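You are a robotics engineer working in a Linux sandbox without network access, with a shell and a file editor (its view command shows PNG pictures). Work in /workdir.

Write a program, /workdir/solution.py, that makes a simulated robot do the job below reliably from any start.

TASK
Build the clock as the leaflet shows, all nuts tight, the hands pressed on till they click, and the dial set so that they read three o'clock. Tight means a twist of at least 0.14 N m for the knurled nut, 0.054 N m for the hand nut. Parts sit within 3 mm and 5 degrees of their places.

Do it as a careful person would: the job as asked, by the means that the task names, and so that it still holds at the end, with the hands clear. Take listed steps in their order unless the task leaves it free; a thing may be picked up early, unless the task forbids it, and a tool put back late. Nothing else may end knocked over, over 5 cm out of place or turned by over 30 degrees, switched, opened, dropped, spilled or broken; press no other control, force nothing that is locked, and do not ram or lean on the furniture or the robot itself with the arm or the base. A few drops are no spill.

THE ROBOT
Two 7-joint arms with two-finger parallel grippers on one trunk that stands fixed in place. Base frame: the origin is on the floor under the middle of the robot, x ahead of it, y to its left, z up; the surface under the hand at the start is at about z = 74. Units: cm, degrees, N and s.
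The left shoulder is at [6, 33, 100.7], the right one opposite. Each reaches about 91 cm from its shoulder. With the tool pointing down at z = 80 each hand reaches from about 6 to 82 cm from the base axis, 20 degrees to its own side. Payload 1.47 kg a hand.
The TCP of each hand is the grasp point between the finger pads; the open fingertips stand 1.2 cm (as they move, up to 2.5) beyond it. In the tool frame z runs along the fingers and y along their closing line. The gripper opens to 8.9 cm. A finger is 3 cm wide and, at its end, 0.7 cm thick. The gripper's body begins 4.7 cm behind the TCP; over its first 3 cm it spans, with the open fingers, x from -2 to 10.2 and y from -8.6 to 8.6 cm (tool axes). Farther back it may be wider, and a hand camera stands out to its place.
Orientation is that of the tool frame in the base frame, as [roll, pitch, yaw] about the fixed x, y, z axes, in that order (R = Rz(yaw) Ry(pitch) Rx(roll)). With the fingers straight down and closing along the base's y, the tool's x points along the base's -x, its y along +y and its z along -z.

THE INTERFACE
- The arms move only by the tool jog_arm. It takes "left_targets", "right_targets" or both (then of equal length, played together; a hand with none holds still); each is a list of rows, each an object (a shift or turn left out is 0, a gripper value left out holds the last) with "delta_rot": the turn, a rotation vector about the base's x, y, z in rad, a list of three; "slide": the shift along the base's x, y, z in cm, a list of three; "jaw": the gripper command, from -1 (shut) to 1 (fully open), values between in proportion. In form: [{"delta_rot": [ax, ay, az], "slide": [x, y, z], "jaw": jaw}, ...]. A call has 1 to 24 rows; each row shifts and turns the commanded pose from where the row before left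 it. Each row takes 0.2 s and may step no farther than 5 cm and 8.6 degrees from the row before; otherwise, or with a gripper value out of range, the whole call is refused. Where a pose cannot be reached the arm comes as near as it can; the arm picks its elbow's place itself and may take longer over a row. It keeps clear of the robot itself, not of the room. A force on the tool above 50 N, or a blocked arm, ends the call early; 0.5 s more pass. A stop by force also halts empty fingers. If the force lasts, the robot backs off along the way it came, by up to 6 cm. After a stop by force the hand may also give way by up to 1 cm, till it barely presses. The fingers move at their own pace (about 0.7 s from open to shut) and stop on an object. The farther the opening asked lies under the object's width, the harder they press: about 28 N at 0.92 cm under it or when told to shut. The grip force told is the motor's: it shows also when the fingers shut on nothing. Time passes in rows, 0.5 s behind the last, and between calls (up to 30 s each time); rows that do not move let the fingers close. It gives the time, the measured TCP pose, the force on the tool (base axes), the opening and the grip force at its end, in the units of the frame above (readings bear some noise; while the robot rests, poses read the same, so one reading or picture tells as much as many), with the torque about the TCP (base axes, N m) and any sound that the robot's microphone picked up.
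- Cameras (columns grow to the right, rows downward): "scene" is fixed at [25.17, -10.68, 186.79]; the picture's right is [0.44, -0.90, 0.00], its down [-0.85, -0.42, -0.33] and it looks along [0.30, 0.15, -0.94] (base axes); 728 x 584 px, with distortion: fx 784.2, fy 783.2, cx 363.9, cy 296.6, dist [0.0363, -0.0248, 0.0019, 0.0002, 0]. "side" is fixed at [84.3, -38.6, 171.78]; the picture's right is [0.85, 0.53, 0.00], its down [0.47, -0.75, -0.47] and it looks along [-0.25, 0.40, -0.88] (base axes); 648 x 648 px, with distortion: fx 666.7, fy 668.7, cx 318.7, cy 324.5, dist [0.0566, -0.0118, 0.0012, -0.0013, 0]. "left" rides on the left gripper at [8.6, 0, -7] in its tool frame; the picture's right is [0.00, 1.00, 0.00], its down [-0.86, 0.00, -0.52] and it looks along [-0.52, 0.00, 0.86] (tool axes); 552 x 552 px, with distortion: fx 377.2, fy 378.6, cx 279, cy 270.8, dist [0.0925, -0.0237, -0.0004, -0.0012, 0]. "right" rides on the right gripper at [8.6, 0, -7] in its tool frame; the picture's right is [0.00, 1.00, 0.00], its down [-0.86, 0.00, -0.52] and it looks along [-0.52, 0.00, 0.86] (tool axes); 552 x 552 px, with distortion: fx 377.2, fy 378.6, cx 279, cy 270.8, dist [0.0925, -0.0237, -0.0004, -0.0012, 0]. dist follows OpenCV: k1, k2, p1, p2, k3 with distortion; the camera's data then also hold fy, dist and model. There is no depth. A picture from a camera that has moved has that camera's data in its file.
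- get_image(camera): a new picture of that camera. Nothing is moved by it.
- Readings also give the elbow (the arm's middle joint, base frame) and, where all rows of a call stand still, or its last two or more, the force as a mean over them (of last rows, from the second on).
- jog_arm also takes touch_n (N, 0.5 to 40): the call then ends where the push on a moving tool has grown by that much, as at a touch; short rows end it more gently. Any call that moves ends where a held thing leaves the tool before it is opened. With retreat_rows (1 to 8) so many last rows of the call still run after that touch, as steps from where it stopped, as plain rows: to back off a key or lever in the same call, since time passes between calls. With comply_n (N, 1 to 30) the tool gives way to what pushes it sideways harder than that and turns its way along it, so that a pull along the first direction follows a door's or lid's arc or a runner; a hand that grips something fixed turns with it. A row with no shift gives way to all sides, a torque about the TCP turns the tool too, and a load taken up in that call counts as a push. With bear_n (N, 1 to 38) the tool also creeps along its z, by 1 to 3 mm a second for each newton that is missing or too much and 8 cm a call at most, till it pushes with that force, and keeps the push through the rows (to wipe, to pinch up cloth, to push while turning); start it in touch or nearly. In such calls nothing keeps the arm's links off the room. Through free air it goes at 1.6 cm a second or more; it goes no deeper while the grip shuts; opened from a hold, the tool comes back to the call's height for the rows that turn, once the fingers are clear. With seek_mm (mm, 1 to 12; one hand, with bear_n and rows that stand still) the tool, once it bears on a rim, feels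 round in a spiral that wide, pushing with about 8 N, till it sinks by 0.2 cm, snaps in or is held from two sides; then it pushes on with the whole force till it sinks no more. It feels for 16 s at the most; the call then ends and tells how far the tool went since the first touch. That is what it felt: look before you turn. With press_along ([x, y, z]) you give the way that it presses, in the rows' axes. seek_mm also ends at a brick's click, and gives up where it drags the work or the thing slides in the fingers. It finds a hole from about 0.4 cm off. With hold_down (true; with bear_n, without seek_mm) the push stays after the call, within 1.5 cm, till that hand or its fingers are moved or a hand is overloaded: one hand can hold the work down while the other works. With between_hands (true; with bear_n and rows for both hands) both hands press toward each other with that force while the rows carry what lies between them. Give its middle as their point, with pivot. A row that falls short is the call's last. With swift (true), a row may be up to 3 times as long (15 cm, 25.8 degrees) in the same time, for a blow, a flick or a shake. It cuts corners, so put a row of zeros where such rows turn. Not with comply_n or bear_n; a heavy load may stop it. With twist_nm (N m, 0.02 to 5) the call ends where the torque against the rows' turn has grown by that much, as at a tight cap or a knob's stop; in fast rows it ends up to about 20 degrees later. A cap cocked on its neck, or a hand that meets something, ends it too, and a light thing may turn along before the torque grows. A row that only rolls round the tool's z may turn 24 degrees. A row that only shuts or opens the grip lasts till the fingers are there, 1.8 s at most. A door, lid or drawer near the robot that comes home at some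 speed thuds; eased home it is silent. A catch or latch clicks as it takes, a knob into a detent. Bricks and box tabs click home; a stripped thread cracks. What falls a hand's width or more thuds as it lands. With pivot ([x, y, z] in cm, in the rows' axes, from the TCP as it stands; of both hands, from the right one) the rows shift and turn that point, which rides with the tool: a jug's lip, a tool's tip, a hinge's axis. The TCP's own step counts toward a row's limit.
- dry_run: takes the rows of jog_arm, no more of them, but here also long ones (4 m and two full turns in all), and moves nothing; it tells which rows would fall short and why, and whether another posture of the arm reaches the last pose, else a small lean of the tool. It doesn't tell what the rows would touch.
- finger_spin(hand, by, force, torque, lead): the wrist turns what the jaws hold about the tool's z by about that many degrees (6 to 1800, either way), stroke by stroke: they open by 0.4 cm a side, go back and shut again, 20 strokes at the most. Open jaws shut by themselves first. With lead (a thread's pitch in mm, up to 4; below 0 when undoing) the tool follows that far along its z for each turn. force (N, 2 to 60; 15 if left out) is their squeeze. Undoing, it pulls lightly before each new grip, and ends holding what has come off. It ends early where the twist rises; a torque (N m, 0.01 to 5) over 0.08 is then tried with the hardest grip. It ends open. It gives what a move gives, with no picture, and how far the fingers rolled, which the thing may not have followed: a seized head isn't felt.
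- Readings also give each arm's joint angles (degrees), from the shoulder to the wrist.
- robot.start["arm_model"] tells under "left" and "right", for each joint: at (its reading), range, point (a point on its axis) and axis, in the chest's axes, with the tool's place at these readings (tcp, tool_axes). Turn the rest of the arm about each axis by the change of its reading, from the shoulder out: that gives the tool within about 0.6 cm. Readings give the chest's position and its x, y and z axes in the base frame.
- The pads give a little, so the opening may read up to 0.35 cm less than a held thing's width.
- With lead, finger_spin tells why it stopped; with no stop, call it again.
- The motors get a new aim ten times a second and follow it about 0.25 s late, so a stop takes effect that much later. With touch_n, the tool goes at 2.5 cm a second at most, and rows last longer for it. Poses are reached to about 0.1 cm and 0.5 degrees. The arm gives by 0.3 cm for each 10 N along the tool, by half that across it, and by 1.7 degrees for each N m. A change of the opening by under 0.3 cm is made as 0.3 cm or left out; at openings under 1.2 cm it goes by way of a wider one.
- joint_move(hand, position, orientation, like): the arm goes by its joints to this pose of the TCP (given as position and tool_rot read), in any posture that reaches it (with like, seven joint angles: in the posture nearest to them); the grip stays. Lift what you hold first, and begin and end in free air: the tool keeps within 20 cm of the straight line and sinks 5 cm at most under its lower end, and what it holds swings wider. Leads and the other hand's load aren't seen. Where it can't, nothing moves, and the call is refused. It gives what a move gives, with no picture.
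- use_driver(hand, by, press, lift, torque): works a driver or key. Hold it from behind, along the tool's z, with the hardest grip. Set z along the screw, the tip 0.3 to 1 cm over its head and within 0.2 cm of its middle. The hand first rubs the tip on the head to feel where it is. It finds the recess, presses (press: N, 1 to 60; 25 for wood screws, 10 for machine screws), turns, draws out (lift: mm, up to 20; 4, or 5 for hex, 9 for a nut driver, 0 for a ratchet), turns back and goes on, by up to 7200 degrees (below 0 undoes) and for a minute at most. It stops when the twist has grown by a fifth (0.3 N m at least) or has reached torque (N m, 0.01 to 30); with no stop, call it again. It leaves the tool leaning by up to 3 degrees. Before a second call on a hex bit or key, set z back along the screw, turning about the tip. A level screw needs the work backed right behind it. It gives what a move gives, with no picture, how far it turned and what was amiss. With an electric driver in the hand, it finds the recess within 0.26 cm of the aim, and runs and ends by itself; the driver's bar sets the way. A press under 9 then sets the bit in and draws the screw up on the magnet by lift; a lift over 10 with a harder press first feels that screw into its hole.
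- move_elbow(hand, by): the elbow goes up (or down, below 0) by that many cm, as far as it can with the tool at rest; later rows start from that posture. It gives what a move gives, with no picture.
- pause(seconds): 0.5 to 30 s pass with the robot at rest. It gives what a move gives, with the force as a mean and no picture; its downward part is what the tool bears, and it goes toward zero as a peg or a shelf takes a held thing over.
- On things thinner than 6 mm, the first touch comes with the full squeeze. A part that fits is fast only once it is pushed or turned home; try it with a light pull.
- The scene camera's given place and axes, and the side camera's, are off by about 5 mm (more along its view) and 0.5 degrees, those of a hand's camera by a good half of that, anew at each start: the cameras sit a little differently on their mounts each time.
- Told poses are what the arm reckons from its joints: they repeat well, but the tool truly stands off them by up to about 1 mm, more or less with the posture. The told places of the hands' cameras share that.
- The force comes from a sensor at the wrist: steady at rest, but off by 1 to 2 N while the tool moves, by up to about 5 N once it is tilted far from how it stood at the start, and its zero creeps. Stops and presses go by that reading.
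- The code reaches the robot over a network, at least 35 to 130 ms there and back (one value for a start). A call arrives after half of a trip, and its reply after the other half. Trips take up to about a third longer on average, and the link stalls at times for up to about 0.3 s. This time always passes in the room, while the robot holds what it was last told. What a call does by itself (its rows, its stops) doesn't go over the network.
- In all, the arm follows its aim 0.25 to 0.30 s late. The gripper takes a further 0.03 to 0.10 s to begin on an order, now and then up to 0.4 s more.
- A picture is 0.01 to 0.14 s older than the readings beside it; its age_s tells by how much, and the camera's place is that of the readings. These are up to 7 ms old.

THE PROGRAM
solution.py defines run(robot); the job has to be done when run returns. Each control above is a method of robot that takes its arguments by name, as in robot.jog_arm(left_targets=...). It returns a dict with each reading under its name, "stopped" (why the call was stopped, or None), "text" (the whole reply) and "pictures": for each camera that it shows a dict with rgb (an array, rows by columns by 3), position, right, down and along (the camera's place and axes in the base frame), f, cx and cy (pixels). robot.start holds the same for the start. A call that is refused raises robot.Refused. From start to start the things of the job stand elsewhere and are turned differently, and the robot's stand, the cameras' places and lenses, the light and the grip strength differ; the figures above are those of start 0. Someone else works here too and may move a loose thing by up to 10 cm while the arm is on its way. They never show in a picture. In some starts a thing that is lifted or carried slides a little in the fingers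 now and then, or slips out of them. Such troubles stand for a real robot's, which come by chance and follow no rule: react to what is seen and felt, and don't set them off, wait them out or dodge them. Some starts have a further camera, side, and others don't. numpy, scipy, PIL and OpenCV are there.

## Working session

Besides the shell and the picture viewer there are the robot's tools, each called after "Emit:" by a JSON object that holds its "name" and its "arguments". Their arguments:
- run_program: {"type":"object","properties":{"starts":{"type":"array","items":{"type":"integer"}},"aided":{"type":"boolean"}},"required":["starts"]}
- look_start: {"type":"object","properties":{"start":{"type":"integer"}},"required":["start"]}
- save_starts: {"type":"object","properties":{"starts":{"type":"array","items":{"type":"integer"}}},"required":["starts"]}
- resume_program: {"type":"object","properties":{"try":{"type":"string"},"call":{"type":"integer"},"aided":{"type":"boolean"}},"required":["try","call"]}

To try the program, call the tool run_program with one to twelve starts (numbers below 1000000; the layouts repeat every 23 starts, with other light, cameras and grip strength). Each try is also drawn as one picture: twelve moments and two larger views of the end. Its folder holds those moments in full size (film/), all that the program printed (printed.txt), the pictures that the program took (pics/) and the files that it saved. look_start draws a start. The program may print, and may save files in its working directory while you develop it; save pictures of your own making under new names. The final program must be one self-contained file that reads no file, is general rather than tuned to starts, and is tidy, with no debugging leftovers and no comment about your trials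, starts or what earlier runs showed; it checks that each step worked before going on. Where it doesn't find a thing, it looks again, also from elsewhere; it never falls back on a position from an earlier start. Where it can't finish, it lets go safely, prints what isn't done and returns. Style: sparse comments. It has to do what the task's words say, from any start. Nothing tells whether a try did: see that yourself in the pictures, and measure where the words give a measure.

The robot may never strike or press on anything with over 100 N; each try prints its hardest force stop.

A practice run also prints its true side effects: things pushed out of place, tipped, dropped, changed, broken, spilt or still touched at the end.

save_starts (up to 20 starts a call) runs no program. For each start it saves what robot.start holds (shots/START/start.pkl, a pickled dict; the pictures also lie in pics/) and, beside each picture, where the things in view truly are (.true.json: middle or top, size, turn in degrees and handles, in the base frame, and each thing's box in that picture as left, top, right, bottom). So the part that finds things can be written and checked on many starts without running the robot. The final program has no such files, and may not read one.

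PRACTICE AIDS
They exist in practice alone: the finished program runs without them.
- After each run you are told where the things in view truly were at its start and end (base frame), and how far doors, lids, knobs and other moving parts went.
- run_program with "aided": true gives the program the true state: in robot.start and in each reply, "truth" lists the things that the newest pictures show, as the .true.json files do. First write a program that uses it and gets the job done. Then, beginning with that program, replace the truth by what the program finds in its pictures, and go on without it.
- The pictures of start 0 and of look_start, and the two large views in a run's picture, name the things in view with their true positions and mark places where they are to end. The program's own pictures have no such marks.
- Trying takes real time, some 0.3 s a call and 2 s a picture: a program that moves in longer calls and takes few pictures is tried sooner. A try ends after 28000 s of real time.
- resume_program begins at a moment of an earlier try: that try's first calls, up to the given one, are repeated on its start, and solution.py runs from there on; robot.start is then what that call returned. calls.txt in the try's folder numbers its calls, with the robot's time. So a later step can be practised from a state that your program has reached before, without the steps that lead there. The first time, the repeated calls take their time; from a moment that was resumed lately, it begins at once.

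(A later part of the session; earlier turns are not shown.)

```bash
cd /workdir; cat dev/src/e_arm.py dev/src/f_plan.py
```

```text
# ---------------------------------------------------------------- the arms

CRUISE, POISED, LIFT = 97.0, 4.5, 3.0


class Setback(Exception):
    """A step went wrong in a way that a new look and a new try may mend."""


class Refusal(Setback):
    """The robot would not make a move."""


class Arm:
    """One arm: its reach, its moves, its gripper and its camera."""

    def __init__(self, robot, side):
        self.robot, self.side, self.reply = robot, side, robot.start
        model = robot.start["arm_model"][side]
        chest = frame(robot.start["chest position"], np.array(robot.start["chest axes"]).T)
        self.zero, self.limits = np.radians(model["at"]), np.radians(model["range"])
        self.points, axes = apply(chest, model["point"]), np.array(model["axis"]) @ chest[:3, :3].T
        self.axes = axes / np.linalg.norm(axes, axis=1, keepdims=True)
        self.tool = chest @ frame(model["tcp"], np.array(model["tool_axes"]).T)
        self.shoulder = self.points[1, :2]
        self.home = self.lookout(42, 43 if side == "left" else -47)
        self.pose = self.measured()
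        self.mount, self.green, self.held = None, None, None

    @staticmethod
    def lookout(x, y, z=110):
        """The pose that has the camera at this place, looking straight down."""
        pose = aimed(0, 31)
        return frame(np.array([x, y, z]) - apply(pose, CAMERA[:3, 3])) @ pose

    def chain(self, angles):
        """For rows of joint angles: the tool's poses, and each joint's point and axis."""
        links, points, axes = np.tile(np.eye(4), (len(angles), 1, 1)), [], []
        for point, axis, change in zip(self.points, self.axes, (angles - self.zero).T):
            points.append(links[:, :3, :3] @ point + links[:, :3, 3])
            axes.append(links[:, :3, :3] @ axis)
            joint = np.tile(np.eye(4), (len(angles), 1, 1))
            joint[:, :3, :3] = Rotation.from_rotvec(np.outer(change, axis)).as_matrix()
            joint[:, :3, 3] = point - joint[:, :3, :3] @ point
            links = links @ joint
        return links @ self.tool, np.stack(points, 1), np.stack(axes, 1)

    def reach(self, poses):
        """For each pose: whether it is reached with the elbow straight up, the joint angles, and the wrist."""
        poses, moving = np.array(poses), [0, 1, 3, 4, 5]
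        angles = np.tile([0, 0.2, 0, 1.7, 0, 1.2, 0], (len(poses), 1))
        x, y = (poses[:, :2, 3] - self.shoulder).T
        angles[:, 0] = np.arctan2(y, x) * np.sign(self.axes[0, 2])
        for _ in range(30):
            tools, points, axes = self.chain(angles)
            along, axes, levers = tools[:, None, :3, 2], axes[:, moving], tools[:, None, :3, 3] - points[:, moving]
            error = np.c_[(poses - tools)[:, :3, 3] / 30, (poses - tools)[:, :3, 2]]
            if np.abs(error).max() < 1e-4:
                break
            slope = np.concatenate([np.cross(axes, levers) / 30, np.cross(axes, along)], 2)
            step = np.linalg.solve(slope @ slope.transpose(0, 2, 1) + 3e-4 * np.eye(5), slope @ error[..., None])[..., 0]
            angles[:, moving] += step / np.maximum(1, np.abs(step).max(1, keepdims=True) / 0.4)
        roll = tools[:, :3, :3].transpose(0, 2, 1) @ poses[:, :3, :3]
        angles[:, 6] = np.arctan2(roll[:, 1, 0], roll[:, 0, 0]) * np.sign(self.axes[6] @ self.tool[:3, 2])
        within = ((angles > self.limits[:, 0] + 0.1) & (angles < self.limits[:, 1] - 0.1)).all(1)
        wrists = points[:, 4]
        within &= (wrists[:, 0] > 14) & (np.linalg.norm(wrists[:, :2] - self.shoulder * (1, -1), axis=1) > 27)
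        return within & (np.abs(error).max(1) < 1e-3) & (angles[:, 3] > 0.5), np.degrees(angles), wrists

    def first_reached(self, poses):
        return next((pose for pose, reached in zip(poses, self.reach(poses)[0]) if reached), None)

    def leaves_free(self, poses):
        """Which poses of the other hand are well clear of this one while it is parked."""
        return np.linalg.norm(poses[:, :2, 3] - self.home[:2, 3], axis=1) > 23

    def standing_back(self, pose):
        """Where the camera has a good view of what the fingers are to take at this pose."""
        inward = self.shoulder - pose[:2, 3]
        inward /= np.linalg.norm(inward)
        poses = [shift(*inward * nearer) @ pose @ shift(z=-back) for back in (11, 8) for nearer in (0, 1.5, 3, 5)]
        return next(iter(np.array(poses)[self.reach(poses)[0]]), pose @ shift(z=-POISED))

    def read(self, name):
        return self.reply[f"{self.side}_{name}"]

    def measured(self):
        return frame(self.read("position"), Rotation.from_euler("xyz", self.read("tool_rot"), degrees=True).as_matrix())

    def command(self, control, aim=None, **arguments):
        """Makes a call and tells why it stopped, if it did. A pose that was reached is known better than it reads."""
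        try:
            self.reply = getattr(self.robot, control)(**arguments)
        except self.robot.Refused as refusal:
            raise Refusal(f"the {self.side} arm refused a move: {refusal}") from None
        self.pose = self.measured()
        if aim is not None and apart(aim, self.pose) < 0.2 and np.linalg.norm(rotation_between(aim, self.pose)) < 0.012:
            self.pose = aim
        stopped = self.reply["stopped"]
        if self.held and (self.read("opening") < self.held.grip.width / 2 or "left the tool" in str(stopped)):
            kind, self.held = self.held.kind, None
            raise Setback(f"the {kind} slipped out of the fingers")
        return stopped

    def jog(self, rows, aim=None, **options):
        for part in np.array_split(rows, (len(rows) + 23) // 24):
            if stopped := self.command("jog_arm", aim, **{f"{self.side}_targets": list(part)}, **options):
                return stopped
        return None

    def glide(self, *poses, step=3.0, opening=None, **options):
        """Goes straight through the poses, easing in and out, and tells why it stopped, if it did."""
        rows = []
        for last, pose in zip((self.pose, *poses), poses):
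            slide, spin = pose[:3, 3] - last[:3, 3], rotation_between(last, pose)
            count = int(1.4 * max(np.linalg.norm(slide) / step, np.degrees(np.linalg.norm(spin)) / 8)) + 1
            rows += [jog_row(slide * share, spin * share) for share in easing(count)]
        if opening is not None:
            rows[0]["jaw"] = jaw(opening)
        stopped = self.jog(rows + [{}], poses[-1], **options)
        if "left the tool" in str(stopped):
            # No part is held: the fingers only came off something that they had been touching.
            return self.glide(poses[-1], step=step, opening=opening, **options)
        return stopped

    def follow(self, path):
        """Goes along closely spaced poses, one to a row; tells whether it got to the last."""
        if apart(self.pose, path[0]) > 0.5:
            self.go(path[0], step=2.0)
        rows = [jog_row(b[:3, 3] - a[:3, 3], rotation_between(a, b)) for a, b in zip([self.pose, *path[1:]], path[1:])]
        if stopped := self.jog(rows + [{}], path[-1]):
            raise Setback(f"the {self.side} arm did not get through: {stopped}")
        return apart(self.pose, path[-1]) < 1 and np.linalg.norm(rotation_between(self.pose, path[-1])) < 0.05

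    def go(self, *poses, **options):
        if stopped := self.glide(*poses, **options):
            raise Setback(f"the {self.side} arm did not get through: {stopped}")

    def way_up(self, pose):
        """Two poses: straight up from this one as far as the arm goes, then at cruising height."""
        rises = np.arange(CRUISE - pose[2, 3], 0, -1.5)
        high = self.first_reached([shift(z=rise) @ pose for rise in (*rises, 0)])
        inward = self.shoulder - pose[:2, 3]
        distance = np.linalg.norm(inward)
        over = self.first_reached([shift(*inward * max(0, 1 - limit / distance), max(0, CRUISE - pose[2, 3])) @ pose
                                   for limit in range(64, 30, -4)])
        return [pose if high is None else high] + ([] if over is None else [over])

    def rise(self):
        way = self.way_up(self.pose)
        if apart(way[-1], self.pose) > 1.5:
            self.go(*way)

    def swing(self, pose, halvings=3):
        """Goes to a pose by the joints, in shorter stages if the robot finds no way."""
        reached, angles, _ = self.reach([pose])
        if not reached[0]:
            raise Refusal(f"the {self.side} arm cannot reach a pose")
        orientation = Rotation.from_matrix(pose[:3, :3]).as_euler("xyz", degrees=True)
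        try:
            stopped = self.command("joint_move", pose, hand=self.side, position=pose[:3, 3].tolist(),
                                   orientation=orientation.tolist(), like=angles[0].tolist())
        except Refusal:
            if not halvings:
                raise
            halfway = self.chain(np.radians(angles + self.read("joint angles")) / 2)[0][0]
            self.swing(self.way_up(halfway)[-1], halvings - 1)
            return self.swing(pose, halvings - 1)
        if stopped:
            raise Setback(f"the {self.side} arm did not get through: {stopped}")

    def travel(self, pose, **options):
        """Goes to a pose by way of the cruising height."""
        self.rise()
        way = self.way_up(pose)
        self.swing(way[-1])
        self.go(*way[-2::-1], pose, **options)

    def park(self):
        if apart(self.pose, self.home) > 1:
            self.rise()
            self.swing(self.home)

    def grip(self, opening):
        self.jog([{"jaw": jaw(opening)}], self.pose)
        return self.read("opening")

    def picture(self):
        return self.robot.get_image(camera=self.side)["pictures"][self.side]

    def view(self, picture):
        return View(picture, self.mount, self.green, self.read("opening"), self.side)

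    def look(self):
        view = self.view(self.picture())
        self.pose = view.tool
        return view


def jaw(opening):
    return float(np.clip(2 * opening / OPEN - 1, -1, 1))


def jog_row(slide, spin=np.zeros(3)):
    return {"slide": np.array(slide, float).tolist(), "delta_rot": np.array(spin, float).tolist()}


def easing(count):
    """The shares of a way for so many rows, small at both ends."""
    shares = np.sin(np.pi * (np.arange(count) + 1) / (count + 1)) ** 0.5
    return shares / shares.sum()


# ---------------------------------------------------------------- grasps

@dataclass
class Grip:
    """Where the fingers take a part: on a band of its round wall, from low to high above its foot."""
    width: float
    low: float
    high: float
    steepest: float = 0     # the lean of the tool with which the part may still be fitted
    facing: float = None    # the side of the part that should be turned to the camera
    offset: float = 0       # from the part's axis, along the closing line

    @property
    def opening(self):
        return self.width + 1.5


GRIPS = {
    "barrel": Grip(1.2, 2.7, 4.2, 10), "centre wheel": Grip(1.2, 2.7, 4.2, 10),
    "copper wheel": Grip(1.2, 2.8, 4.2, 10), "escape wheel": Grip(1.2, 3.15, 4.2, 10),
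    "anchor": Grip(1.2, 3.15, 4.2, 10, facing=-90), "front plate": Grip(1.4, 0.6, 1.7, 10, facing=90),
    "knurled nut": Grip(2.17, 0.25, 1.2), "hand nut": Grip(1.65, 0.25, 1.05), "bell": Grip(4.74, 0.1, 0.5, 10),
    "chapter ring": Grip(2.59, -0.4, 0.3, 30, offset=4.52),
    "hour hand": Grip(1.42, 0.35, 1.0, facing=0), "minute hand": Grip(1.42, 0.35, 1.0, facing=90),
}
# Where a toppled part may be taken at any pitch, only to be turned: width, height, distance from the axis, bearing.
UPPER_HUB = (1.2, 3.6)
WAISTS = {
    "barrel": [(5.44, 0.43), UPPER_HUB], "centre wheel": [(4.4, 1.8), UPPER_HUB],
    "copper wheel": [(3.76, 2.25), UPPER_HUB], "escape wheel": [(3.16, 2.77), UPPER_HUB],
    "anchor": [(1.2, 1.2), UPPER_HUB, (0.5, 2.8, 1.7, -36.4), (0.5, 2.8, 1.7, -143.6)],
    "bell": [(4.74, 0.3)], "knurled nut": [(2.17, 0.6)], "hand nut": [(1.65, 0.55)],
    **{hand: [(1.42, 0.3), (1.42, 0.75)] for hand in HANDS},
}
AZIMUTHS = 24
PITCHES = (0, 10, -10, 20, -20, 30, -30, 40, -40, 50, -50, 60, 70)
# The lean from which a part that is let go still falls onto its foot.
STEADY = {kind: 7 if kind in HUBS[1:] else 52 if kind in ("bell", *HANDS) else 38 for kind in GRIPS}


@dataclass(eq=False)
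class Load(Thing):
    """A part in the fingers, with its pose in the tool's frame."""
    grip: Grip = None
    origin: np.ndarray = None   # the tool's pose where the part was taken
    gauged: np.ndarray = None   # its pose when the view was taken
    view: View = None

    @property
    def pitch(self):
        return np.degrees(np.arctan2(self.pose[0, 2], -self.pose[2, 2]))


def azimuths(thing, count):
    uphill = np.degrees(np.arctan2(thing.pose[2, 1], thing.pose[2, 0])) if tilt(thing.pose) > 25 else 0
    return uphill + np.arange(count) * 360 / count


def grasps(thing):
    """The tool's poses in the part's frame, with their pitch against its axis and a small cost for each."""
    grip, shape = GRIPS[thing.kind], thing.shape
    low = max(grip.low, TABLE + 0.06 - thing.pose[2, 3]) if tilt(thing.pose) < 5 else grip.low
    poses, pitches, costs = [], [], []
    for pitch, aside in [(pitch, 0) for pitch in PITCHES] + [(0, 0.9), (0, -0.9)]:
        # The finger's lowest corner stays at the band's foot, and the pad still covers the band's upper half.
        angle, band = np.radians(abs(pitch)), 0.65 * (grip.high - low)
        behind = min(1.58, band * (np.cos(angle) - 0.55) / np.sin(angle)) if pitch else 0
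        side = np.sign(pitch)
        finger = shift(aside - side * behind, 0, low) @ aimed(0, pitch) @ shift(side * 1.58, 0, -tip(grip.width))
        for azimuth in azimuths(thing, AZIMUTHS):
            away = 0 if grip.facing is None else abs(wrap(azimuth - grip.facing, shape.period)) / shape.period
            for offset in {grip.offset, -grip.offset}:
                poses.append(turn(Z, azimuth) @ shift(y=offset) @ finger)
                pitches.append(pitch)
                costs.append(1.5 * away + 1.5 * (pitch > 60) + 4 * abs(aside))
    return grip, np.array(poses), np.array(pitches), np.array(costs)


def waist_grasps(thing, width, height, distance=0, bearing=None):
    """Like grasps, but from all round one of the part's waists, wherever the part itself is not in the way."""
    shape = thing.shape
    bearings = azimuths(thing, AZIMUTHS if shape.period else 2) if bearing is None else (bearing, bearing + 180)
    waist = frame(apply(turn(Z, bearing or 0), (distance, 0, height)))
    pitches = [pitch for pitch in range(-170, 181, 10) if abs(pitch) > 30]
    pads = np.array([(0, 0.9), (0, 0.5), (0.95, 0.45), (-0.95, 0.45), (1.25, 0.55), (-1.25, 0.55)])
    approaches = np.array([waist @ turn(Z, azimuth) @ aimed(0, pitch) for azimuth in bearings for pitch in pitches])
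    downward = approaches[:, :, 2] @ thing.pose[2] < -0.4
    offsets = [shift(aside, 0, depth - tip(width)) for aside, depth in pads]
    poses = (approaches[downward, None] @ offsets).reshape(-1, 4, 4)
    pitches = np.repeat(np.tile(pitches, len(bearings))[downward], len(pads))
    costs = np.tile(2 + pads[:, 0] ** 2 - pads[:, 1], downward.sum())
    x, y, z = np.moveaxis((shape.cloud - poses[:, None, :3, 3]) @ poses[:, :3, :3], -1, 0)
    blocked = (z < -3.8) | (np.abs(x) < 1.78) & (np.abs(y) > width / 2 + 0.16) & (z < tip(width) + 0.2)
    free = ~blocked.any(1)
    return Grip(width, height - 0.15, height + 0.15), poses[free], pitches[free], costs[free]


def righting_cost(kind, lean):
    """The trouble that is left after a part is let go at this lean."""
    return 2 * lean / STEADY[kind] if lean <= STEADY[kind] else 10 + lean / 12


def swept_boxes(closed, opened):
    """One half of the gripper as it shuts, with a margin round its body."""
    fingers = np.stack([finger_boxes(closed)[:4, 0], finger_boxes(opened)[:4, 1]], 1)
    fingers[0, 1, 2] = tip(closed)
    return np.vstack([fingers, BODY_BOXES + [[-0.6], [0.6]]])


def lowest_point(tools, boxes):
    corners = corners_of(np.vstack([boxes, boxes * [1, -1, 1]])).reshape(-1, 3)
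    return (tools[..., 2, :3] @ corners.T).min(-1) + tools[..., 2, 3]


def clearance(tool, wrist, boxes, cloud):
    """How near the gripper comes to the cloud; below 0.1 is too near."""
    lowest = lowest_point(tool, boxes)
    if wrist[2] < TABLE + 7.5:
        return 0.0
    cloud = cloud[cloud[:, 2] > lowest - 0.07]
    if (np.sum((cloud - wrist) ** 2, 1) < 7 ** 2).any():
        return 0.0
    points = apply(inverse(tool), cloud)
    points[:, 1] = np.abs(points[:, 1])
    points = points[((points < boxes.max((0, 1)) + 1.5) & (points > boxes.min((0, 1)) - 1.5)).all(1)]
    outside = np.maximum(np.maximum(boxes[:, :1] - points, points - boxes[:, 1:]), 0)
    return float(np.sqrt(np.min(np.sum(outside ** 2, 2), initial=2.25)))


def tool_costs(arm, other, tools, beside, boxes, cloud):
    """How awkward each tool pose is; infinite unless it and the poses beside it are reached and free."""
    costs = np.full(len(tools), np.inf)
    use = np.flatnonzero((lowest_point(tools, boxes) > TABLE + 0.03) & other.leaves_free(tools))
    if not len(use):
        return costs
    reached, angles, wrists = arm.reach(np.vstack([poses[use] for poses in (tools, *beside)]))
    elbows = angles[:, 3].reshape(-1, len(use)).min(0)
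    for i in np.flatnonzero(reached.reshape(-1, len(use)).all(0)):
        gap = clearance(tools[use[i]], wrists[i], boxes, cloud)
        if gap > 0.1:
            posture = (angles[i, 6] / 160) ** 4 + max(0, 50 - elbows[i]) / 20 + np.interp(angles[i, 5], (10, 30), (2.5, 0))
            costs[use[i]] = 4 * (1 - gap / 1.5) ** 3 + posture
    return costs


def curve(start, goal, swing, bulge):
    """Closely spaced poses at height 0 that bend to one side while the tool swings about the vertical."""
    rest = rotation_between(start, turn(Z, -swing) @ goal)
    way = (goal - start)[:2, 3]
    length = np.linalg.norm(way)
    count = int(1.3 * max(np.hypot(length, 3 * bulge) / 3.5, np.hypot(swing, np.degrees(np.linalg.norm(rest))) / 8)) + 2
    shares = np.cumsum(np.r_[0, easing(count)])
    path = np.array([turn(Z, swing * share) @ frame(rotation=Rotation.from_rotvec(rest * share).as_matrix())
                     @ frame(rotation=start[:3, :3]) for share in shares])
    aside = np.array([-way[1], way[0]]) * bulge / max(length, 1.0)
    path[:, :2, 3] = start[:2, 3] + np.outer(shares, way) + np.outer(4 * shares * (1 - shares), aside)
    return path


def low_path(arm, other, goal, cloud, ground):
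    """Poses that take the load to the goal just over the cloud, round bulky things and mostly over the bare table."""
    start, load = arm.pose, arm.held
    heights = np.maximum(cv2.dilate(height_map(cloud), np.ones((5, 5))), TABLE + 1.0) + 1.2
    perils = 8 * cv2.blur(1.0 - ground.bare.reshape(heights.shape), (7, 7), borderType=cv2.BORDER_REPLICATE)
    boxes = np.vstack([finger_boxes(load.grip.width), BODY_BOXES])
    body = np.vstack([load.cloud()[::3]] + [at_height(grid(span(x0, x1, 2), span(y0, y1, 2)), z)
                                            for (x0, y0, _), (x1, y1, z) in boxes])
    yaw = wrap(np.degrees(np.arctan2(goal[1, 1], goal[0, 1]) - np.arctan2(start[1, 1], start[0, 1])))
    options = []
    for swing in (yaw, yaw - np.copysign(360, yaw)):
        for bulge in (0, 6, -6, 12, -12, 19, -19):
            path = curve(start, goal, swing, bulge)
            points = body @ path[:, :3, :3].transpose(0, 2, 1) + path[:, None, :3, 3]
            needed = (heights[cell_index(points)] - points[..., 2]).max(1)
            needed[[0, -1]] = np.maximum(needed[[0, -1]], (start[2, 3], goal[2, 3]))
            rows = np.arange(len(path))
            path[:, 2, 3] = (needed - 1.8 * np.maximum(0, np.abs(rows - rows[:, None]) - 1)).max(1)
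            falls = points[..., 2].min(1) + path[:, 2, 3] - TABLE
            options.append((np.sum(falls + perils[cell_index(path[:, :3, 3])]), path))
    boxes = np.vstack([boxes, [[load.cloud().min(0), load.cloud().max(0)]]])
    boxes[-1, 1, 1] = np.abs(boxes[-1, :, 1]).max()
    for _, path in sorted(options, key=lambda option: option[0]):
        reached, angles, wrists = arm.reach(path)
        over_table = path[:, 0, 3] > min(30, start[0, 3], goal[0, 3]) - 0.5
        if ((reached & over_table & other.leaves_free(path)).all() and np.abs(np.diff(angles, axis=0)).max() < 30
                and all(clearance(tool, wrist, boxes, ground.bulky) > 0.3 for tool, wrist in zip(path[2:-2], wrists[2:]))):
            return path
    return None
```

```bash
cd /workdir; sed -n 1,330p dev/src/g_job.py
```

```text
# ---------------------------------------------------------------- the job

@dataclass
class Step:
    """A part's place on the plinth. Heights are those of its foot."""
    kind: str
    at: tuple
    entry: float        # just over its pin
    rest: float         # where it stops when it is put on
    seat: float = None  # where it ends after screwing or pressing
    lead: float = 0
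    torque: float = 0

    def __post_init__(self):
        self.seat = self.seat or self.rest


@dataclass
class Plan:
    cost: float
    thing: Thing
    arm: Arm
    grip: Grip
    hold: np.ndarray    # the tool's pose in the part's frame
    direct: bool        # whether the part can be fitted with this hold

    @property
    def tool(self):
        return self.thing.pose @ self.hold

    def load(self):
        return Load(self.thing.kind, inverse(self.hold), grip=self.grip, origin=self.tool)


def nut_step(at, stud_top):
    return Step("knurled nut", at, stud_top, stud_top - 0.63, stud_top - 1.22, 1.0, 0.22)


STEPS = [Step(kind, at, 11.5 if at == CENTRE_PIN else 6.6, 2.5) for kind, at in PINS.items()] + [
    Step("front plate", CENTRE_PIN, 11.5, 6.8),
    nut_step(PILLARS[0], 8.4), nut_step(PILLARS[1], 8.4),
    Step("bell", BELL_PILLAR, 6.3, 4.6), nut_step(BELL_PILLAR, 7.65),
    Step("chapter ring", CENTRE_PIN, 8.5, 8.0),
    Step("hour hand", CENTRE_PIN, 11.5, 8.7, 8.5), Step("minute hand", CENTRE_PIN, 11.5, 9.7, 9.5),
    Step("hand nut", CENTRE_PIN, 11.5, 11.05, 10.55, 0.8, 0.11),
]
POINTERS = ("anchor", *HANDS)
OVER_PINS = 12.7
UPRIGHT_REACH = 69.6
SEEN = 0.22


class Workshop:
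    """What is where on the table, and the plans that follow from it."""

    def __init__(self, robot):
        self.arms = [Arm(robot, side) for side in ("left", "right")]
        self.todo = list(STEPS)
        self.plinth = self.ground = None
        self.loose, self.fitted, self.doubts, self.misses = [], [], [], []
        self.handled, self.brought = set(), False

    def other(self, arm):
        return self.arms[arm is self.arms[0]]

    def built(self):
        return [Thing(thing.kind, self.plinth.pose @ thing.pose) for thing in self.fitted]

    def large(self):
        return [self.plinth] + [thing for thing in self.loose if thing.kind in LARGE]

    def clutter(self, but=None):
        things = [self.plinth, *self.built(), *(thing for thing in self.loose if thing is not but)]
        return np.vstack([self.ground.low] + [thing.cloud() for thing in things])

    def obstacles(self, near=None, but=None):
        cloud = np.vstack([self.ground.bulky, self.clutter(but)])
        return cloud if near is None else cloud[np.linalg.norm(cloud[:, :2] - near[:2], axis=1) < 34]

    def goal(self, step, height, yaw=0):
        return self.plinth.pose @ shift(*step.at, height) @ turn(Z, yaw)

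    def in_place(self, thing, step):
        x, y, z = (inverse(self.goal(step, 0)) @ thing.pose)[:3, 3]
        leaning = np.radians(tilt(thing.pose)) * thing.shape.radius > 0.4
        return np.hypot(x, y) < 0.45 and step.seat - 0.5 < z < step.rest + 0.3 and not leaning

    # -------- looking

    def survey(self, variant):
        """Looks at the whole table from above with both hands, each time from slightly other places."""
        near, far, inner = ((42, 73, 9), (37, 66, 3), (48, 71, 15))[variant % 3]
        for arm in sorted(self.arms, key=lambda arm: -abs(arm.pose[1, 3])):
            arm.park()
        views = []
        for arm in self.arms:
            arm.grip(OPEN)
            ys = np.linspace(arm.home[1, 3], np.sign(arm.home[1, 3]) * inner, 3)
            pictures = [arm.picture()]
            for x, y in [(near, y) for y in ys[1:]] + [(far, y) for y in ys[::-1]]:
                arm.swing(arm.lookout(x, y))
                pictures.append(arm.picture())
            arm.swing(arm.home)
            if arm.mount is None:
                arm.green = table_colour(pictures)
                mount, score = camera_mount(pictures, arm.green)
                arm.mount = mount if score > 0.5 else CAMERA
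            views += [arm.view(picture) for picture in pictures]
        self.find_plinth(views)
        clock = [self.plinth] + self.built()
        self.loose = take_stock([step.kind for step in self.todo], views, clock, self.doubts)
        self.ground = Ground(views, clock + self.loose)

    def find_plinth(self, views):
        poses = [thing.pose for thing in search("plinth", views, [], keep=2)[:1]]
        if self.fitted:
            poses = [pose @ turn(Z, 180 * (pose[:3, 0] @ self.plinth.pose[:3, 0] < 0)) for pose in poses]
            poses.append(self.plinth.pose)
        fits = [fit_clock(pose, self.fitted, min(views, key=lambda view: apart(view.pose, pose))) for pose in poses]
        if not fits or max(thing.score for thing in fits) < SEEN:
            raise Setback("the plinth is not to be seen")
        self.plinth = max(fits, key=Thing.credit)

    def track_plinth(self, view, load=None):
        found = fit_clock(self.plinth.pose, self.fitted, view, load)
        if found.score < SEEN:
            raise Setback("the plinth is not where it was")
        self.plinth = found

    def track(self, thing, views):
        """Measures a loose part anew and tells whether it lies as before."""
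        kind, toppled = thing.kind, tilt(thing.pose) > 25
        tops = [None] if thing.astray else tops_under(kind, thing.middle, self.large())
        found = settle(kind, thing.pose, views, tops, 0.6)
        if toppled and len(views) == 1:
            found = likeliest([found, identify(kind, found.pose, views, tops)], views)
        last = windows(thing.shape, found.pose, views[-1:])
        score = min(found.score, 1.6 * agreement(thing.shape, found.pose[None], last, 0.1)[0])
        least = 0.27 if toppled or thing.astray or len(views) > 1 else 0.4
        if score < least - 0.06 * min(2, sum(thing.resembles(doubt) for doubt in self.doubts)):
            self.doubts.append(thing)
            raise Setback(f"the {kind} is not where it was seen")
        shifted = np.linalg.norm(found.middle - thing.middle)
        turned = np.degrees(np.linalg.norm(rotation_between(thing.pose, found.pose)))
        thing.pose, thing.score = found.pose, found.score
        return shifted < 1.0 and turned < 10

    def search_clock(self, step):
        """Looks closely for a part that has come to lie somewhere on the clock, and returns it or None."""
        arm = min(self.arms, key=lambda arm: np.linalg.norm(arm.shoulder - self.plinth.pose[:2, 3]))
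        self.other(arm).park()
        views = []
        for x, y, _ in apply(self.plinth.pose, [(-8, 3, 0), (0, -6, 0), (8, 3, 0)]):
            arm.swing(arm.lookout(min(x, 72), y, 106))
            views.append(arm.look())
            self.track_plinth(views[-1])
        return search_astray(step.kind, views, [self.plinth] + self.built(), self.doubts)

    def inspect(self, view, step, yaw, height):
        """How the part sits in its place, in the plinth's frame; None if it is not to be seen there."""
        shape, goal = SHAPES[step.kind], self.goal(step, height, yaw)
        views = windows(shape, goal, [view])
        if not views:
            return None
        if step.kind in POINTERS:
            goal = best_yaw(shape, goal, views, np.arange(-180, 180, 2), 0.1)
        ring = step.kind == "chapter ring"
        spread = (0.1, 0.1, 0.25 if ring else 0.1, 0, 0, shape.period and 2)
        pose, score = fit(shape, goal, views, spread, grains_for(step.kind, goal, views, 0.6))
        least = {"chapter ring": 0.45, "centre wheel": 0.12}.get(step.kind, SEEN + 0.1 * (step.kind in POINTERS))
        if score < least or ring and (pose - goal)[2, 3] > 0.27:
            return None
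        return Thing(step.kind, inverse(self.plinth.pose) @ pose, score)

    # -------- planning

    def fitting_costs(self, arm, step, tools):
        grip, axis = GRIPS[step.kind], self.goal(step, 0)[:3, 3]
        cloud = self.obstacles(axis)
        cloud = cloud[np.linalg.norm(cloud[:, :2] - axis[:2], axis=1) > 0.85]
        beside = [shift(z=OVER_PINS - step.seat) @ tools]
        costs = tool_costs(arm, self.other(arm), tools, beside, swept_boxes(grip.width, grip.width + 0.9), cloud)
        cameras = (tools @ CAMERA)[:, :2, 3]
        return costs + np.linalg.norm(cameras - self.plinth.pose[:2, 3], axis=1) / 12

    def picking_costs(self, arm, thing, grip, holds):
        tools = thing.pose @ holds
        leans = np.degrees(np.arccos(np.clip(-tools[:, 2, 2], -1, 1)))
        costs, use = np.full(len(holds), np.inf), leans < 62
        beside = [tools[use] @ shift(z=-POISED), shift(z=LIFT) @ tools[use]]
        costs[use] = tool_costs(arm, self.other(arm), tools[use], beside, swept_boxes(grip.width, grip.opening),
                                self.obstacles(thing.middle, but=thing))
        for miss in self.misses:
            costs += 4 * ((np.linalg.norm(tools[:, :3, 3] - miss[:3, 3], axis=1) < 1.5)
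                          & (np.sum(tools[:, :3, :3] * miss[:3, :3], axis=(1, 2)) > 2.8))
        return costs + leans / 30 + 0.2 * (apart(arm.pose, arm.home) < 1)

    def direct_costs(self, arm, step, holds, pitches):
        """The cost of fitting the part with each hold."""
        period = SHAPES[step.kind].period
        costs, use = np.full(len(holds), np.inf), np.abs(pitches) <= GRIPS[step.kind].steepest
        for yaw in range(0, 360, period or 360):
            costs[use] = np.minimum(costs[use], self.fitting_costs(arm, step, self.goal(step, step.seat, yaw) @ holds[use]))
        if not period:
            costs = np.repeat(costs.reshape(-1, AZIMUTHS).min(1), AZIMUTHS)
        return costs + np.abs(pitches) / 8

    def plan_pick(self, thing, step):
        """A grasp that also fits the part if there is one, else one that puts it down in a better way; or None."""
        families = [grasps(thing)]
        if tilt(thing.pose) > 25:
            families += [waist_grasps(thing, *waist) for waist in WAISTS.get(thing.kind, [])]
        plans = []
        for arm in self.arms:
            for grip, holds, pitches, costs in families:
                costs = costs + self.picking_costs(arm, thing, grip, holds)
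                if grip is GRIPS[thing.kind]:
                    direct = costs + self.direct_costs(arm, step, holds, pitches)
                    plans.append(Plan(direct.min(), thing, arm, grip, holds[direct.argmin()], True))
                for pitch in set(pitches):
                    lean = min(abs(pitch - np.clip(pitch, -35, 70)), abs(wrap(pitch - 70)))
                    staged = np.where(pitches == pitch, costs, np.inf) + abs(pitch) / 30 + righting_cost(thing.kind, lean)
                    plans.append(Plan(staged.min() + (14 if grip.offset else 7), thing, arm, grip, holds[staged.argmin()], False))
        for plan in sorted(plans, key=lambda plan: plan.cost):
            if np.isfinite(plan.cost) and (plan.direct or next(self.rests(plan.arm, step, plan.load(), thing), None) is not None):
                return plan
        return None

    def plan_fit(self, arm, step):
        """The yaw on the plinth at which the held part is best put on, or None."""
        grip, load = GRIPS[step.kind], arm.held
        if load.grip is not grip or abs(load.pitch) > grip.steepest + 4:
            return None
        yaws = np.arange(0, 360, load.shape.period or 10)
        tools = np.array([self.goal(step, step.seat, yaw) for yaw in yaws]) @ inverse(load.pose)
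        costs = self.fitting_costs(arm, step, tools) - 0.2 * tools[:, :3, 0] @ arm.pose[:3, 0]
        return yaws[costs.argmin()] if np.isfinite(costs.min()) else None

    def rests(self, arm, step, load, but=None):
        """Yields tool poses for putting a held part on the bare table, as upright as may be and in easy reach."""
        cloud, target = self.obstacles(but=but), self.goal(step, 0)[:2, 3]
        bare = self.ground.bare.reshape(len(CELL_XS), -1) & (height_map(cloud) == TABLE)
        room = cv2.distanceTransform(np.pad(bare, 1).astype(np.uint8), cv2.DIST_L2, 3)[1:-1, 1:-1]
        fitter = min(self.arms, key=lambda arm: np.linalg.norm(arm.shoulder - target))
        cells = CELLS[(room.ravel() > 2) & (CELLS % 3 == 0).all(1) & (np.abs(CELLS[:, 1]) < 45)]
        distances = np.linalg.norm(cells - fitter.shoulder, axis=1)
        awkward = np.maximum(0, np.abs(distances - 47) - 10) / 4 + np.linalg.norm(cells - target, axis=1) / 40
        boxes, options = swept_boxes(load.grip.width, load.grip.opening), []
        for lean in (np.clip(load.pitch, -52, 74), 0, 30, 45, 55, 62, 70, -20, -28, -35, -42):
            part = aimed(0, lean) @ load.pose
            foot = apply(part, load.shape.cloud)[:, 2].min()
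            fall = max(0, foot - lowest_point(aimed(0, lean), boxes) + 0.12)
            base = shift(*-apply(part, load.shape.middle)[:2], TABLE + fall - foot) @ aimed(0, lean)
            options.append((righting_cost(load.kind, tilt(part)) + 4 * fall, base))
        for trouble, base in sorted(options, key=lambda option: option[0]):
            tools = np.tile([turn(Z, yaw) @ base for yaw in range(0, 360, 30)], (len(cells), 1, 1))
            tools[:, :2, 3] += np.repeat(cells, 12, 0)
            outline = apply(load.pose, load.shape.cloud[::len(load.shape.cloud) // 60 + 1])
            margins = room[cell_index(outline @ tools[:, :3, :3].transpose(0, 2, 1) + tools[:, None, :3, 3])].min(1)
            costs = np.repeat(awkward, 12) + np.maximum(0, (8 if trouble > 10 else 6) - margins) / 2
            costs -= 0.15 * np.sum(tools[:, :3, :3] * load.origin[:3, :3], axis=(1, 2))
            order = np.argsort(costs, kind="stable")
            order = order[(margins[order] > 1.5) & (np.repeat(distances, 12)[order] < 66)]
            for batch in np.array_split(order[:720], 6):
                beside = [shift(z=LIFT) @ tools[batch], tools[batch] @ shift(z=-LIFT)]
                total = costs[batch] + tool_costs(arm, self.other(arm), tools[batch], beside, boxes, cloud)
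                yield from (tools[batch[i]] for i in np.argsort(total)[:4] if np.isfinite(total[i]))


class Job(Workshop):
    """The moves that build the clock."""

    # -------- a part in the fingers

    def gauge(self, arm, view, leaning=False):
        """Measures how the part sits in the fingers."""
        load = arm.held
        pose = view.tool @ load.pose
        across = np.cross(view.tool[:3, 1], pose[:3, 2])
        across /= np.linalg.norm(across)
        axes = frame(apply(view.tool, (0, 0, tip(load.grip.width) - 0.5)),
                     np.c_[across, np.cross(pose[:3, 2], across), pose[:3, 2]])
        views = windows(load.shape, pose, [view])
        spin, sway = load.shape.period and 1.0, 4 if load.grip.high - load.grip.low < 0.8 else 1
        spread = (0.2, 0.1, 0.1, sway, 3, 2 * spin) if leaning else (0.12, 0.05, 0, 0, 0, 1.5 * spin)
        pose, load.score = fit(load.shape, pose, views, spread, grains_for(load.kind, pose, views, 1.0)[-3:], axes)
        load.pose = load.gauged = inverse(view.tool) @ pose
        load.view = view

    def recheck(self, arm):
        """Takes a picture, and allows for it if the part has slid in the fingers."""
        load, view = arm.held, arm.look()
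        slide, likeness = slide_between(load.shape, load.gauged, load.view, view)
        if likeness > 0.35:
            load.pose = inverse(view.tool) @ shift(z=-slide * (slide > 0.12)) @ view.tool @ load.gauged
        return view

    def pick(self, step):
        """Takes up a loose part for this step and returns the arm that holds it."""
        things = [thing for thing in self.loose if thing.kind == step.kind]
        if not things:
            self.doubts = [doubt for doubt in self.doubts if doubt.kind != step.kind]
            raise Setback(f"no {step.kind} is to be seen")
        for _ in range(4):
            plans = [plan for thing in things if (plan := self.plan_pick(thing, step))]
            if not plans:
                self.doubts += things
                raise Setback(f"the {step.kind} cannot be grasped where it lies")
            plan = min(plans, key=lambda plan: plan.cost - 8 * plan.thing.credit())
            self.other(plan.arm).park()
            plan.arm.travel(plan.arm.standing_back(plan.tool), opening=OPEN)
            views = [plan.arm.look()]
            if self.track(plan.thing, views):
                plan.arm.go(plan.tool @ shift(z=-POISED), opening=plan.grip.opening)
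                if self.track(plan.thing, views + [plan.arm.look()]) and plan.arm.reach([plan.tool])[0][0]:
                    self.grasp(plan)
                    return plan.arm
            things = [plan.thing]
        raise Setback(f"the {step.kind} does not lie still")

    def close_on(self, arm, tool, grip):
        """Goes in along the tool and shuts the fingers; tells whether something of the right width is between them."""
        arm.go(tool @ shift(z=-3.5))
        arm.glide(tool, step=0.7, touch_n=7)
        return apart(arm.pose, tool) < 0.45 and abs(arm.grip(0) - grip.width) < 0.4

    def grasp(self, plan):
        arm, lean = plan.arm, tilt(plan.thing.pose)
```

```bash
cd /workdir; sed -n 331,660p dev/src/g_job.py; cat dev/reports.py
```

```text
        if not self.close_on(arm, plan.tool, plan.grip):
            self.misses.append(plan.tool)
            raise Setback(f"the fingers missed the {plan.thing.kind}")
        self.loose.remove(plan.thing)
        self.handled.add(plan.thing.kind)
        arm.held = plan.load()
        arm.held.pose = shift(z=(inverse(arm.pose) @ plan.tool)[2, 3]) @ arm.held.pose
        if lean < 25:
            self.gauge(arm, arm.look(), lean > 1)
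        else:
            arm.held.gauged, arm.held.view = arm.held.pose, arm.look()
        arm.go(shift(z=LIFT) @ plan.tool, step=1.0)

    def carry(self, arm, *goals):
        """Takes the held part to the first of the goals that has a low way, else over the top to the first of all."""
        clutter = self.clutter()
        for goal in goals:
            if (path := low_path(arm, self.other(arm), goal, clutter, self.ground)) is not None:
                if not arm.follow(path):
                    break
                arm.go(goal, step=2.0)
                return goal
        arm.travel(goals[0])
        return goals[0]

    def set_down(self, arm, step):
        """Puts the held part on a free spot of the table, or else back where it lay; tells whether it stands."""
        load = arm.held
        for _ in range(3):
            rests = list(islice(self.rests(arm, step, load), 8)) or [load.origin]
            alike = [rest for rest in rests if abs(rest[2, 2] - rests[0][2, 2]) < 0.01]
            tool = shift(z=-LIFT) @ self.carry(arm, *(shift(z=LIFT) @ rest for rest in alike))
            arm.glide(shift(z=1.2) @ tool, step=0.8, touch_n=5)
            arm.glide(shift(z=-0.15) @ tool, step=0.2, touch_n=3.5)
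            if arm.pose[2, 3] < tool[2, 3] + 1.1:
                break
            self.ground.bare[np.linalg.norm(CELLS - tool[:2, 3], axis=1) < 5] = False
        self.let_go(arm, load.grip.opening)
        pose = tool @ load.pose
        self.loose.append(Thing(load.kind, shift(*pose[:2, 3], TABLE) @ turn(Z, heading(pose)), 0.5))
        arm.go(shift(z=0.15) @ arm.pose, shift(z=0.15) @ arm.pose @ shift(z=-LIFT), step=1.2)
        return tilt(pose) <= STEADY[load.kind]

    def let_go(self, arm, opening):
        arm.held = None
        arm.grip(opening)

    def draw_near(self):
        """Slides the plinth a little by its long pin if a pillar stands too far off for an upright hand."""
        pillars = apply(self.plinth.pose, at_height([*PILLARS, BELL_PILLAR], 0))[:, :2]

        def farthest(slide):
            return np.min([np.linalg.norm(pillars + slide - arm.shoulder, axis=1) for arm in self.arms], 0).max()

        slides = [slide for length in (1.5, 2.5, 3.5, 4.3) for slide in spokes(24)[:, :2] * length
                  if farthest(slide) < UPRIGHT_REACH - 0.5]
        if farthest(0) < UPRIGHT_REACH or not slides or len(self.todo) < 4:
            return
        around = cKDTree(np.vstack([self.ground.low, self.ground.bulky] + [thing.cloud() for thing in self.loose])[:, :2])
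        foot = self.plinth.pieces()[0][:, :2]
        slide = max(slides, key=lambda slide: min(2.5, around.query(foot + slide)[0].min()) - np.linalg.norm(slide) / 4)
        grip, pin = Grip(0.48, 8.9, 11), apply(self.plinth.pose, (*CENTRE_PIN, 0))
        arm = min(self.arms, key=lambda arm: np.linalg.norm(arm.shoulder - pin[:2]))
        facing = np.degrees(np.arctan2(*(arm.shoulder - pin[:2])[::-1]))
        hold = shift(*CENTRE_PIN, grip.low + tip(grip.width)) @ aimed(facing + 90 - heading(self.plinth.pose))
        self.other(arm).park()
        arm.travel(shift(z=5) @ self.plinth.pose @ hold, opening=4.0)
        self.track_plinth(arm.look())
        held = self.close_on(arm, self.plinth.pose @ hold, grip)
        if held:
            arm.glide(shift(*slide) @ arm.pose, step=0.3, touch_n=20)
        arm.grip(4.0)
        arm.go(shift(z=5) @ arm.pose)
        self.survey(0)

    # -------- putting a part on

    def aim(self, arm, step, yaw, height):
        return self.goal(step, height, yaw) @ inverse(arm.held.pose)

    def height(self, arm):
        return (inverse(self.plinth.pose) @ arm.pose @ arm.held.pose)[2, 3]

    def lower(self, arm, step):
        """Lets the part down its pin under a light push; tells whether it got to its rest."""
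        ring = step.kind == "chapter ring"
        push = {"bear_n": 3 if ring else 4, "press_along": [0, 0, -1]}
        remedies = ["circle", "wiggle"] * 2 if ring else ["seek", "wiggle"] * 2
        gap = self.height(arm) - step.rest
        # A nut sinks too little for its height alone to tell that it has found the stud.
        centred = not step.lead
        for _ in range(18):
            arm.jog([{}] * int(np.clip(6 * gap + 3, 3, 24)), comply_n=2, **push)
            before, gap = gap, self.height(arm) - step.rest
            if gap < -0.5:
                return False
            if before - gap > 0.12:
                continue
            if gap > 0.2:
                self.recheck(arm)
                gap = self.height(arm) - step.rest
            if centred and gap < (0.2 if len(remedies) == 4 else 0.35):
                return True
            if not remedies:
                break
            remedy = remedies.pop(0)
            if remedy == "seek" and (step.lead or gap > step.entry - step.rest - 0.45):
                centred |= "held from two sides" in str(arm.jog([{}] * 3, seek_mm=3, **push))
            elif remedy == "circle":
                spiral = np.vstack([spokes(11) * 0.1, spokes(11) * 0.2, [0, 0, 0]])
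                arm.jog([jog_row(slide) for slide in np.diff(spiral, axis=0, prepend=0)], comply_n=2.5, **push)
            else:
                swing = Z * np.radians(0.5 if step.kind in LARGE else 2.0)
                pivot = (arm.pose @ arm.held.pose)[:3, 3] - arm.pose[:3, 3]
                rows = [jog_row(0 * Z, way * swing) for way in [1] * 4 + [-1] * 8 + [1] * 4]
                arm.jog(rows, comply_n=2, pivot=pivot.tolist(), **push)
            gap = self.height(arm) - step.rest
        return False

    def put_on(self, arm, step, yaw):
        """Puts the held part on its pin and keeps hold of it."""
        self.carry(arm, self.aim(arm, step, yaw, OVER_PINS))
        self.brought = True
        for _ in range(2):
            self.track_plinth(self.recheck(arm), arm.held)
            arm.go(self.aim(arm, step, yaw, OVER_PINS))
            if step.entry < OVER_PINS - 2:
                arm.go(self.aim(arm, step, yaw, step.entry + 0.9), step=1.0, touch_n=6)
                self.track_plinth(self.recheck(arm), arm.held)
            arm.go(self.aim(arm, step, yaw, step.entry + 0.8), self.aim(arm, step, yaw, step.entry + 0.25), step=0.4)
            if self.lower(arm, step):
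                # The part on its pin tells more exactly than any picture where the plinth stands.
                error = (arm.pose @ arm.held.pose - self.goal(step, 0))[:2, 3]
                self.plinth.pose = shift(*error) @ self.plinth.pose
                return
            arm.jog([jog_row(0.4 * Z)] * int((step.entry + 1.2 - self.height(arm)) / 0.4 + 1), comply_n=2)
            arm.go(shift(z=OVER_PINS - self.height(arm)) @ arm.pose)
        raise Setback(f"the {step.kind} does not go onto its pin")

    def place(self, step):
        """Fetches a part and puts it on; returns the arm, its hold of the part, and the part's yaw on the plinth."""
        for _ in range(5):
            arm = self.pick(step)
            if (yaw := self.plan_fit(arm, step)) is not None:
                self.put_on(arm, step, yaw)
                return arm, inverse(arm.held.gauged), yaw
            if not self.set_down(arm, step):
                self.survey(0)
        raise Setback(f"no grasp was found with which the {step.kind} can be fitted")

    def feel_for(self, step):
        """Like place, for a part that is in its place already; None if the fingers do not find it there."""
        grip, holds, pitches, costs = grasps(Thing(step.kind, self.goal(step, step.rest)))
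        holds, costs = holds[pitches == 0], costs[pitches == 0]
        options = [(costs + self.fitting_costs(arm, step, self.goal(step, step.seat) @ holds), arm) for arm in self.arms]
        costs, arm = min(options, key=lambda option: option[0].min())
        if not np.isfinite(costs.min()):
            return None
        hold = holds[costs.argmin()]
        self.other(arm).park()
        arm.travel(self.goal(step, OVER_PINS) @ hold, opening=4.5 + grip.offset / 2)
        self.track_plinth(arm.look())
        arm.go(self.goal(step, OVER_PINS) @ hold, opening=grip.width + 1.0)
        if self.close_on(arm, self.goal(step, step.rest) @ hold, grip):
            return arm, hold, 0
        self.withdraw(arm, step)
        return None

    def withdraw(self, arm, step):
        """Opens the fingers, lifts them over the pins and takes a picture."""
        opening, top = GRIPS[step.kind].width + 0.9, self.plinth.pose[2, 3] + OVER_PINS + 3.5
        self.let_go(arm, max(opening, arm.read("opening")))
        arm.go(shift(z=2.0) @ arm.pose, step=0.8)
        arm.go(shift(z=max(2.0, top - arm.pose[2, 3])) @ arm.pose, opening=max(4.5, opening))
        return arm.look()

    # -------- making it fast

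    def screw(self, arm, step, hold):
        """Runs the nut down till the twist has risen to the torque wanted."""
        self.let_go(arm, GRIPS[step.kind].width + 0.8)
        spot = frame(self.goal(step, step.rest)[:3, 3]) @ turn(Z, heading(arm.pose @ inverse(hold)))
        arm.glide(spot @ shift(*-hold[:2, 3]) @ hold, step=0.3, touch_n=5)
        rolled = 0
        while rolled < 360 * (10 * (step.rest - step.seat) / step.lead + 2):
            stopped = arm.command("finger_spin", hand=arm.side, by=1100, lead=step.lead, torque=step.torque)
            rolled += max(90, abs(arm.reply["fingers rolled"]))
            if "torque" in str(stopped):
                return
            if stopped:
                break
        raise Setback(f"the {step.kind} does not come tight")

    def true_up(self, arm, step, hold, view, height, within):
        """Turns a part on its pin till it points as the leaflet shows."""
        grip = GRIPS[step.kind]
        for _ in range(8):
            if (seen := self.inspect(view, step, 0, height)) is None:
                break
            error = wrap(heading(seen.pose))
            if abs(error) < within:
                return
            # The fingers keep clear of the arms or the blade, and of as much of the clock as they can.
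            turned = np.clip(error, -40, 40)
            start = self.goal(step, height + 0.03, turned)
            arm.go(shift(z=3.5) @ start @ hold, opening=grip.width + 0.9)
            if not self.close_on(arm, start @ hold, grip):
                break
            arm.go(*(start @ turn(Z, -turned * share) @ hold for share in (0.25, 0.5, 0.75, 1)))
            view = self.withdraw(arm, step)
        raise Setback(f"the {step.kind} does not point the right way")

    def press(self, arm, step):
        """Presses a hand home with the fingertips on its boss; tells whether it clicked."""
        gap = 0.75
        x, y = arm.pose[:2, 0]
        boss = frame(self.goal(step, step.rest + 1.0)[:3, 3]) @ aimed(np.degrees(np.arctan2(y, x))) @ shift(z=-tip(gap))
        arm.go(shift(z=3.2) @ boss, opening=1.5)
        arm.go(shift(z=0.4) @ boss, step=1.0)
        arm.grip(gap)
        for force in (8, 16, 24, 32, 38, None):
            if force:
                arm.jog([{}] * 5, bear_n=force, comply_n=3)
            else:
                arm.jog([jog_row(-0.06 * Z)] * 4 + [{}] * 2)
            if clicked := "snap" in str(arm.reply.get("heard")):
                break
        arm.glide(shift(z=0.5 + 0.07 * max(0, arm.read("force")[2])) @ arm.pose, step=0.5, comply_n=3)
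        return clicked

    def is_fast(self, arm, step, hold):
        """Tries a hand with a light pull."""
        tool = self.goal(step, step.seat + 0.1) @ hold
        arm.go(shift(z=3.5) @ tool, opening=GRIPS[step.kind].width + 0.9)
        if not self.close_on(arm, tool, GRIPS[step.kind]):
            return False
        resists = arm.glide(shift(z=0.5) @ tool, step=0.05, touch_n=3) is not None
        arm.glide(tool, step=0.1, touch_n=6)
        return resists

    def perform(self, step, placed):
        arm, hold, yaw = placed
        if step.lead:
            self.screw(arm, step, hold)
        view = self.withdraw(arm, step)
        if step.kind in POINTERS:
            self.true_up(arm, step, hold, view, step.rest, 1.8)
        elif not self.inspect(view, step, yaw, step.seat) and (step.kind == "chapter ring" or not step.lead):
            if step.kind == "chapter ring" or not (placed := self.feel_for(step)):
                raise Setback(f"the {step.kind} is not in its place")
            self.withdraw(placed[0], step)
        if step.seat < step.rest and not step.lead:
            fast = self.press(arm, step)
            view = self.withdraw(arm, step)
            if not fast:
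                fast = self.is_fast(arm, step, hold)
                view = self.withdraw(arm, step)
            if not fast:
                raise Setback(f"the {step.kind} does not click home")
            self.true_up(arm, step, hold, view, step.seat, 2.8)
        self.fitted.append(Thing(step.kind, shift(*step.at, step.seat) @ turn(Z, yaw)))

    # -------- the whole

    def clear_hands(self, step):
        for arm in self.arms:
            if arm.held:
                self.set_down(arm, step)
            elif arm.mount is not None and arm.pose[2, 3] < CRUISE - 3:
                arm.grip(min(OPEN, arm.read("opening") + 1.0))
                arm.glide(arm.pose @ shift(z=-LIFT), step=1.0)

    def start_over(self, step, setbacks):
        """Takes stock anew. If the part may be on the clock, looks there, and takes hold of it if it is in its place."""
        self.clear_hands(step)
        self.survey(max(0, setbacks - 1))
        self.draw_near()
        wanted = sum(other.kind == step.kind for other in self.todo)
        missing = step.kind in self.handled and sum(thing.kind == step.kind for thing in self.loose) < wanted
        if not (missing or self.brought):
            return None
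        found = self.search_clock(step)
        if found and not self.in_place(found, step):
            self.loose.append(found)
            return None
        placed = self.feel_for(step) if found or missing else None
        self.brought = placed is not None
        return placed

    def leave(self, step):
        """Frees and parks both hands; a part that cannot be carried off is lowered where it is."""
        for attempt in range(4):
            try:
                for arm in self.arms:
                    if arm.held and attempt > 1:
                        arm.glide(shift(z=TABLE - arm.pose[2, 3]) @ arm.pose, step=0.4, touch_n=4)
                        self.let_go(arm, arm.held.grip.opening)
                self.clear_hands(step)
                for arm in self.arms:
                    arm.park()
                return
            except Setback as setback:
                print(f"setback: {setback}")

    def build(self):
        setbacks = 0
        while self.todo and setbacks < 12:
            step = self.todo[0]
            try:
                placed = self.start_over(step, setbacks) if setbacks or self.plinth is None else None
                self.perform(step, placed or self.place(step))
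                print(f"fitted the {step.kind}")
                self.todo.pop(0)
                setbacks, self.brought = 0, False
            except Setback as setback:
                print(f"setback: {setback}")
                setbacks += 1
        self.leave(step)
        print("not done: " + ", ".join(step.kind for step in self.todo) if self.todo else "the clock is built")


def run(robot):
    Job(robot).build()
after(Job, 'survey', lambda j, o, v: ''.join('\n   s%.2f ' % t.score + versus(t.kind, t.pose, _S['all']) for t in [j.plinth] + j.loose))
after(Job, 'track_plinth', lambda j, o, *a: 's%.2f ' % j.plinth.score + versus('plinth', j.plinth.pose))
after(Job, 'track', lambda j, o, t, views: '%s s%.2f ' % (o, t.score) + versus(t.kind, t.pose))
after(Job, 'gauge', lambda j, o, arm, view, *a: 's%.2f inhand %s lean %.1f ' % (arm.held.score, arm.held.pose[:3, 3], 180 - tilt(arm.held.pose)) + versus(arm.held.kind, view.tool @ arm.held.pose))
after(Job, 'plan_pick', lambda j, o, t, step: o and 'cost %.1f %s direct %s w%.1f pitch %.0f lean %.0f' % (o.cost, o.arm.side, o.direct, o.grip.width, o.load().pitch, 180 - tilt(o.tool)))
after(Job, 'inspect', lambda j, o, view, step, yaw, h: 'None' if o is None else 's%.2f dz %.2f yaw %.1f ' % (o.score, o.pose[2, 3] - h, heading(o.pose)) + versus(o.kind, j.plinth.pose @ o.pose))
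after(Job, 'lower', lambda j, o, arm, step: '%s dz %.2f off %s' % (o, j.height(arm) - step.rest, (arm.pose @ arm.held.pose - j.goal(step, 0))[:2, 3]))
after(Job, 'search_clock', lambda j, o, step: o and 's%.2f ' % o.score + versus(o.kind, o.pose))
after(Job, 'feel_for', lambda j, o, step: bool(o))
after(Job, 'press', lambda j, o, *a: o)
after(Job, 'is_fast', lambda j, o, *a: o)
after(Job, 'recheck', lambda j, view, arm: 'slid %.2f ' % apart(arm.held.pose, arm.held.gauged) + versus(arm.held.kind, view.tool @ arm.held.pose))
_low = low_path
def low_path(*a):
    p = _low(*a)
    if p is None: note('low_path: None')
    return p
if CFG.get('nospin'):
    def _screw(self, arm, step, hold): pass
    Job.screw = _screw
```

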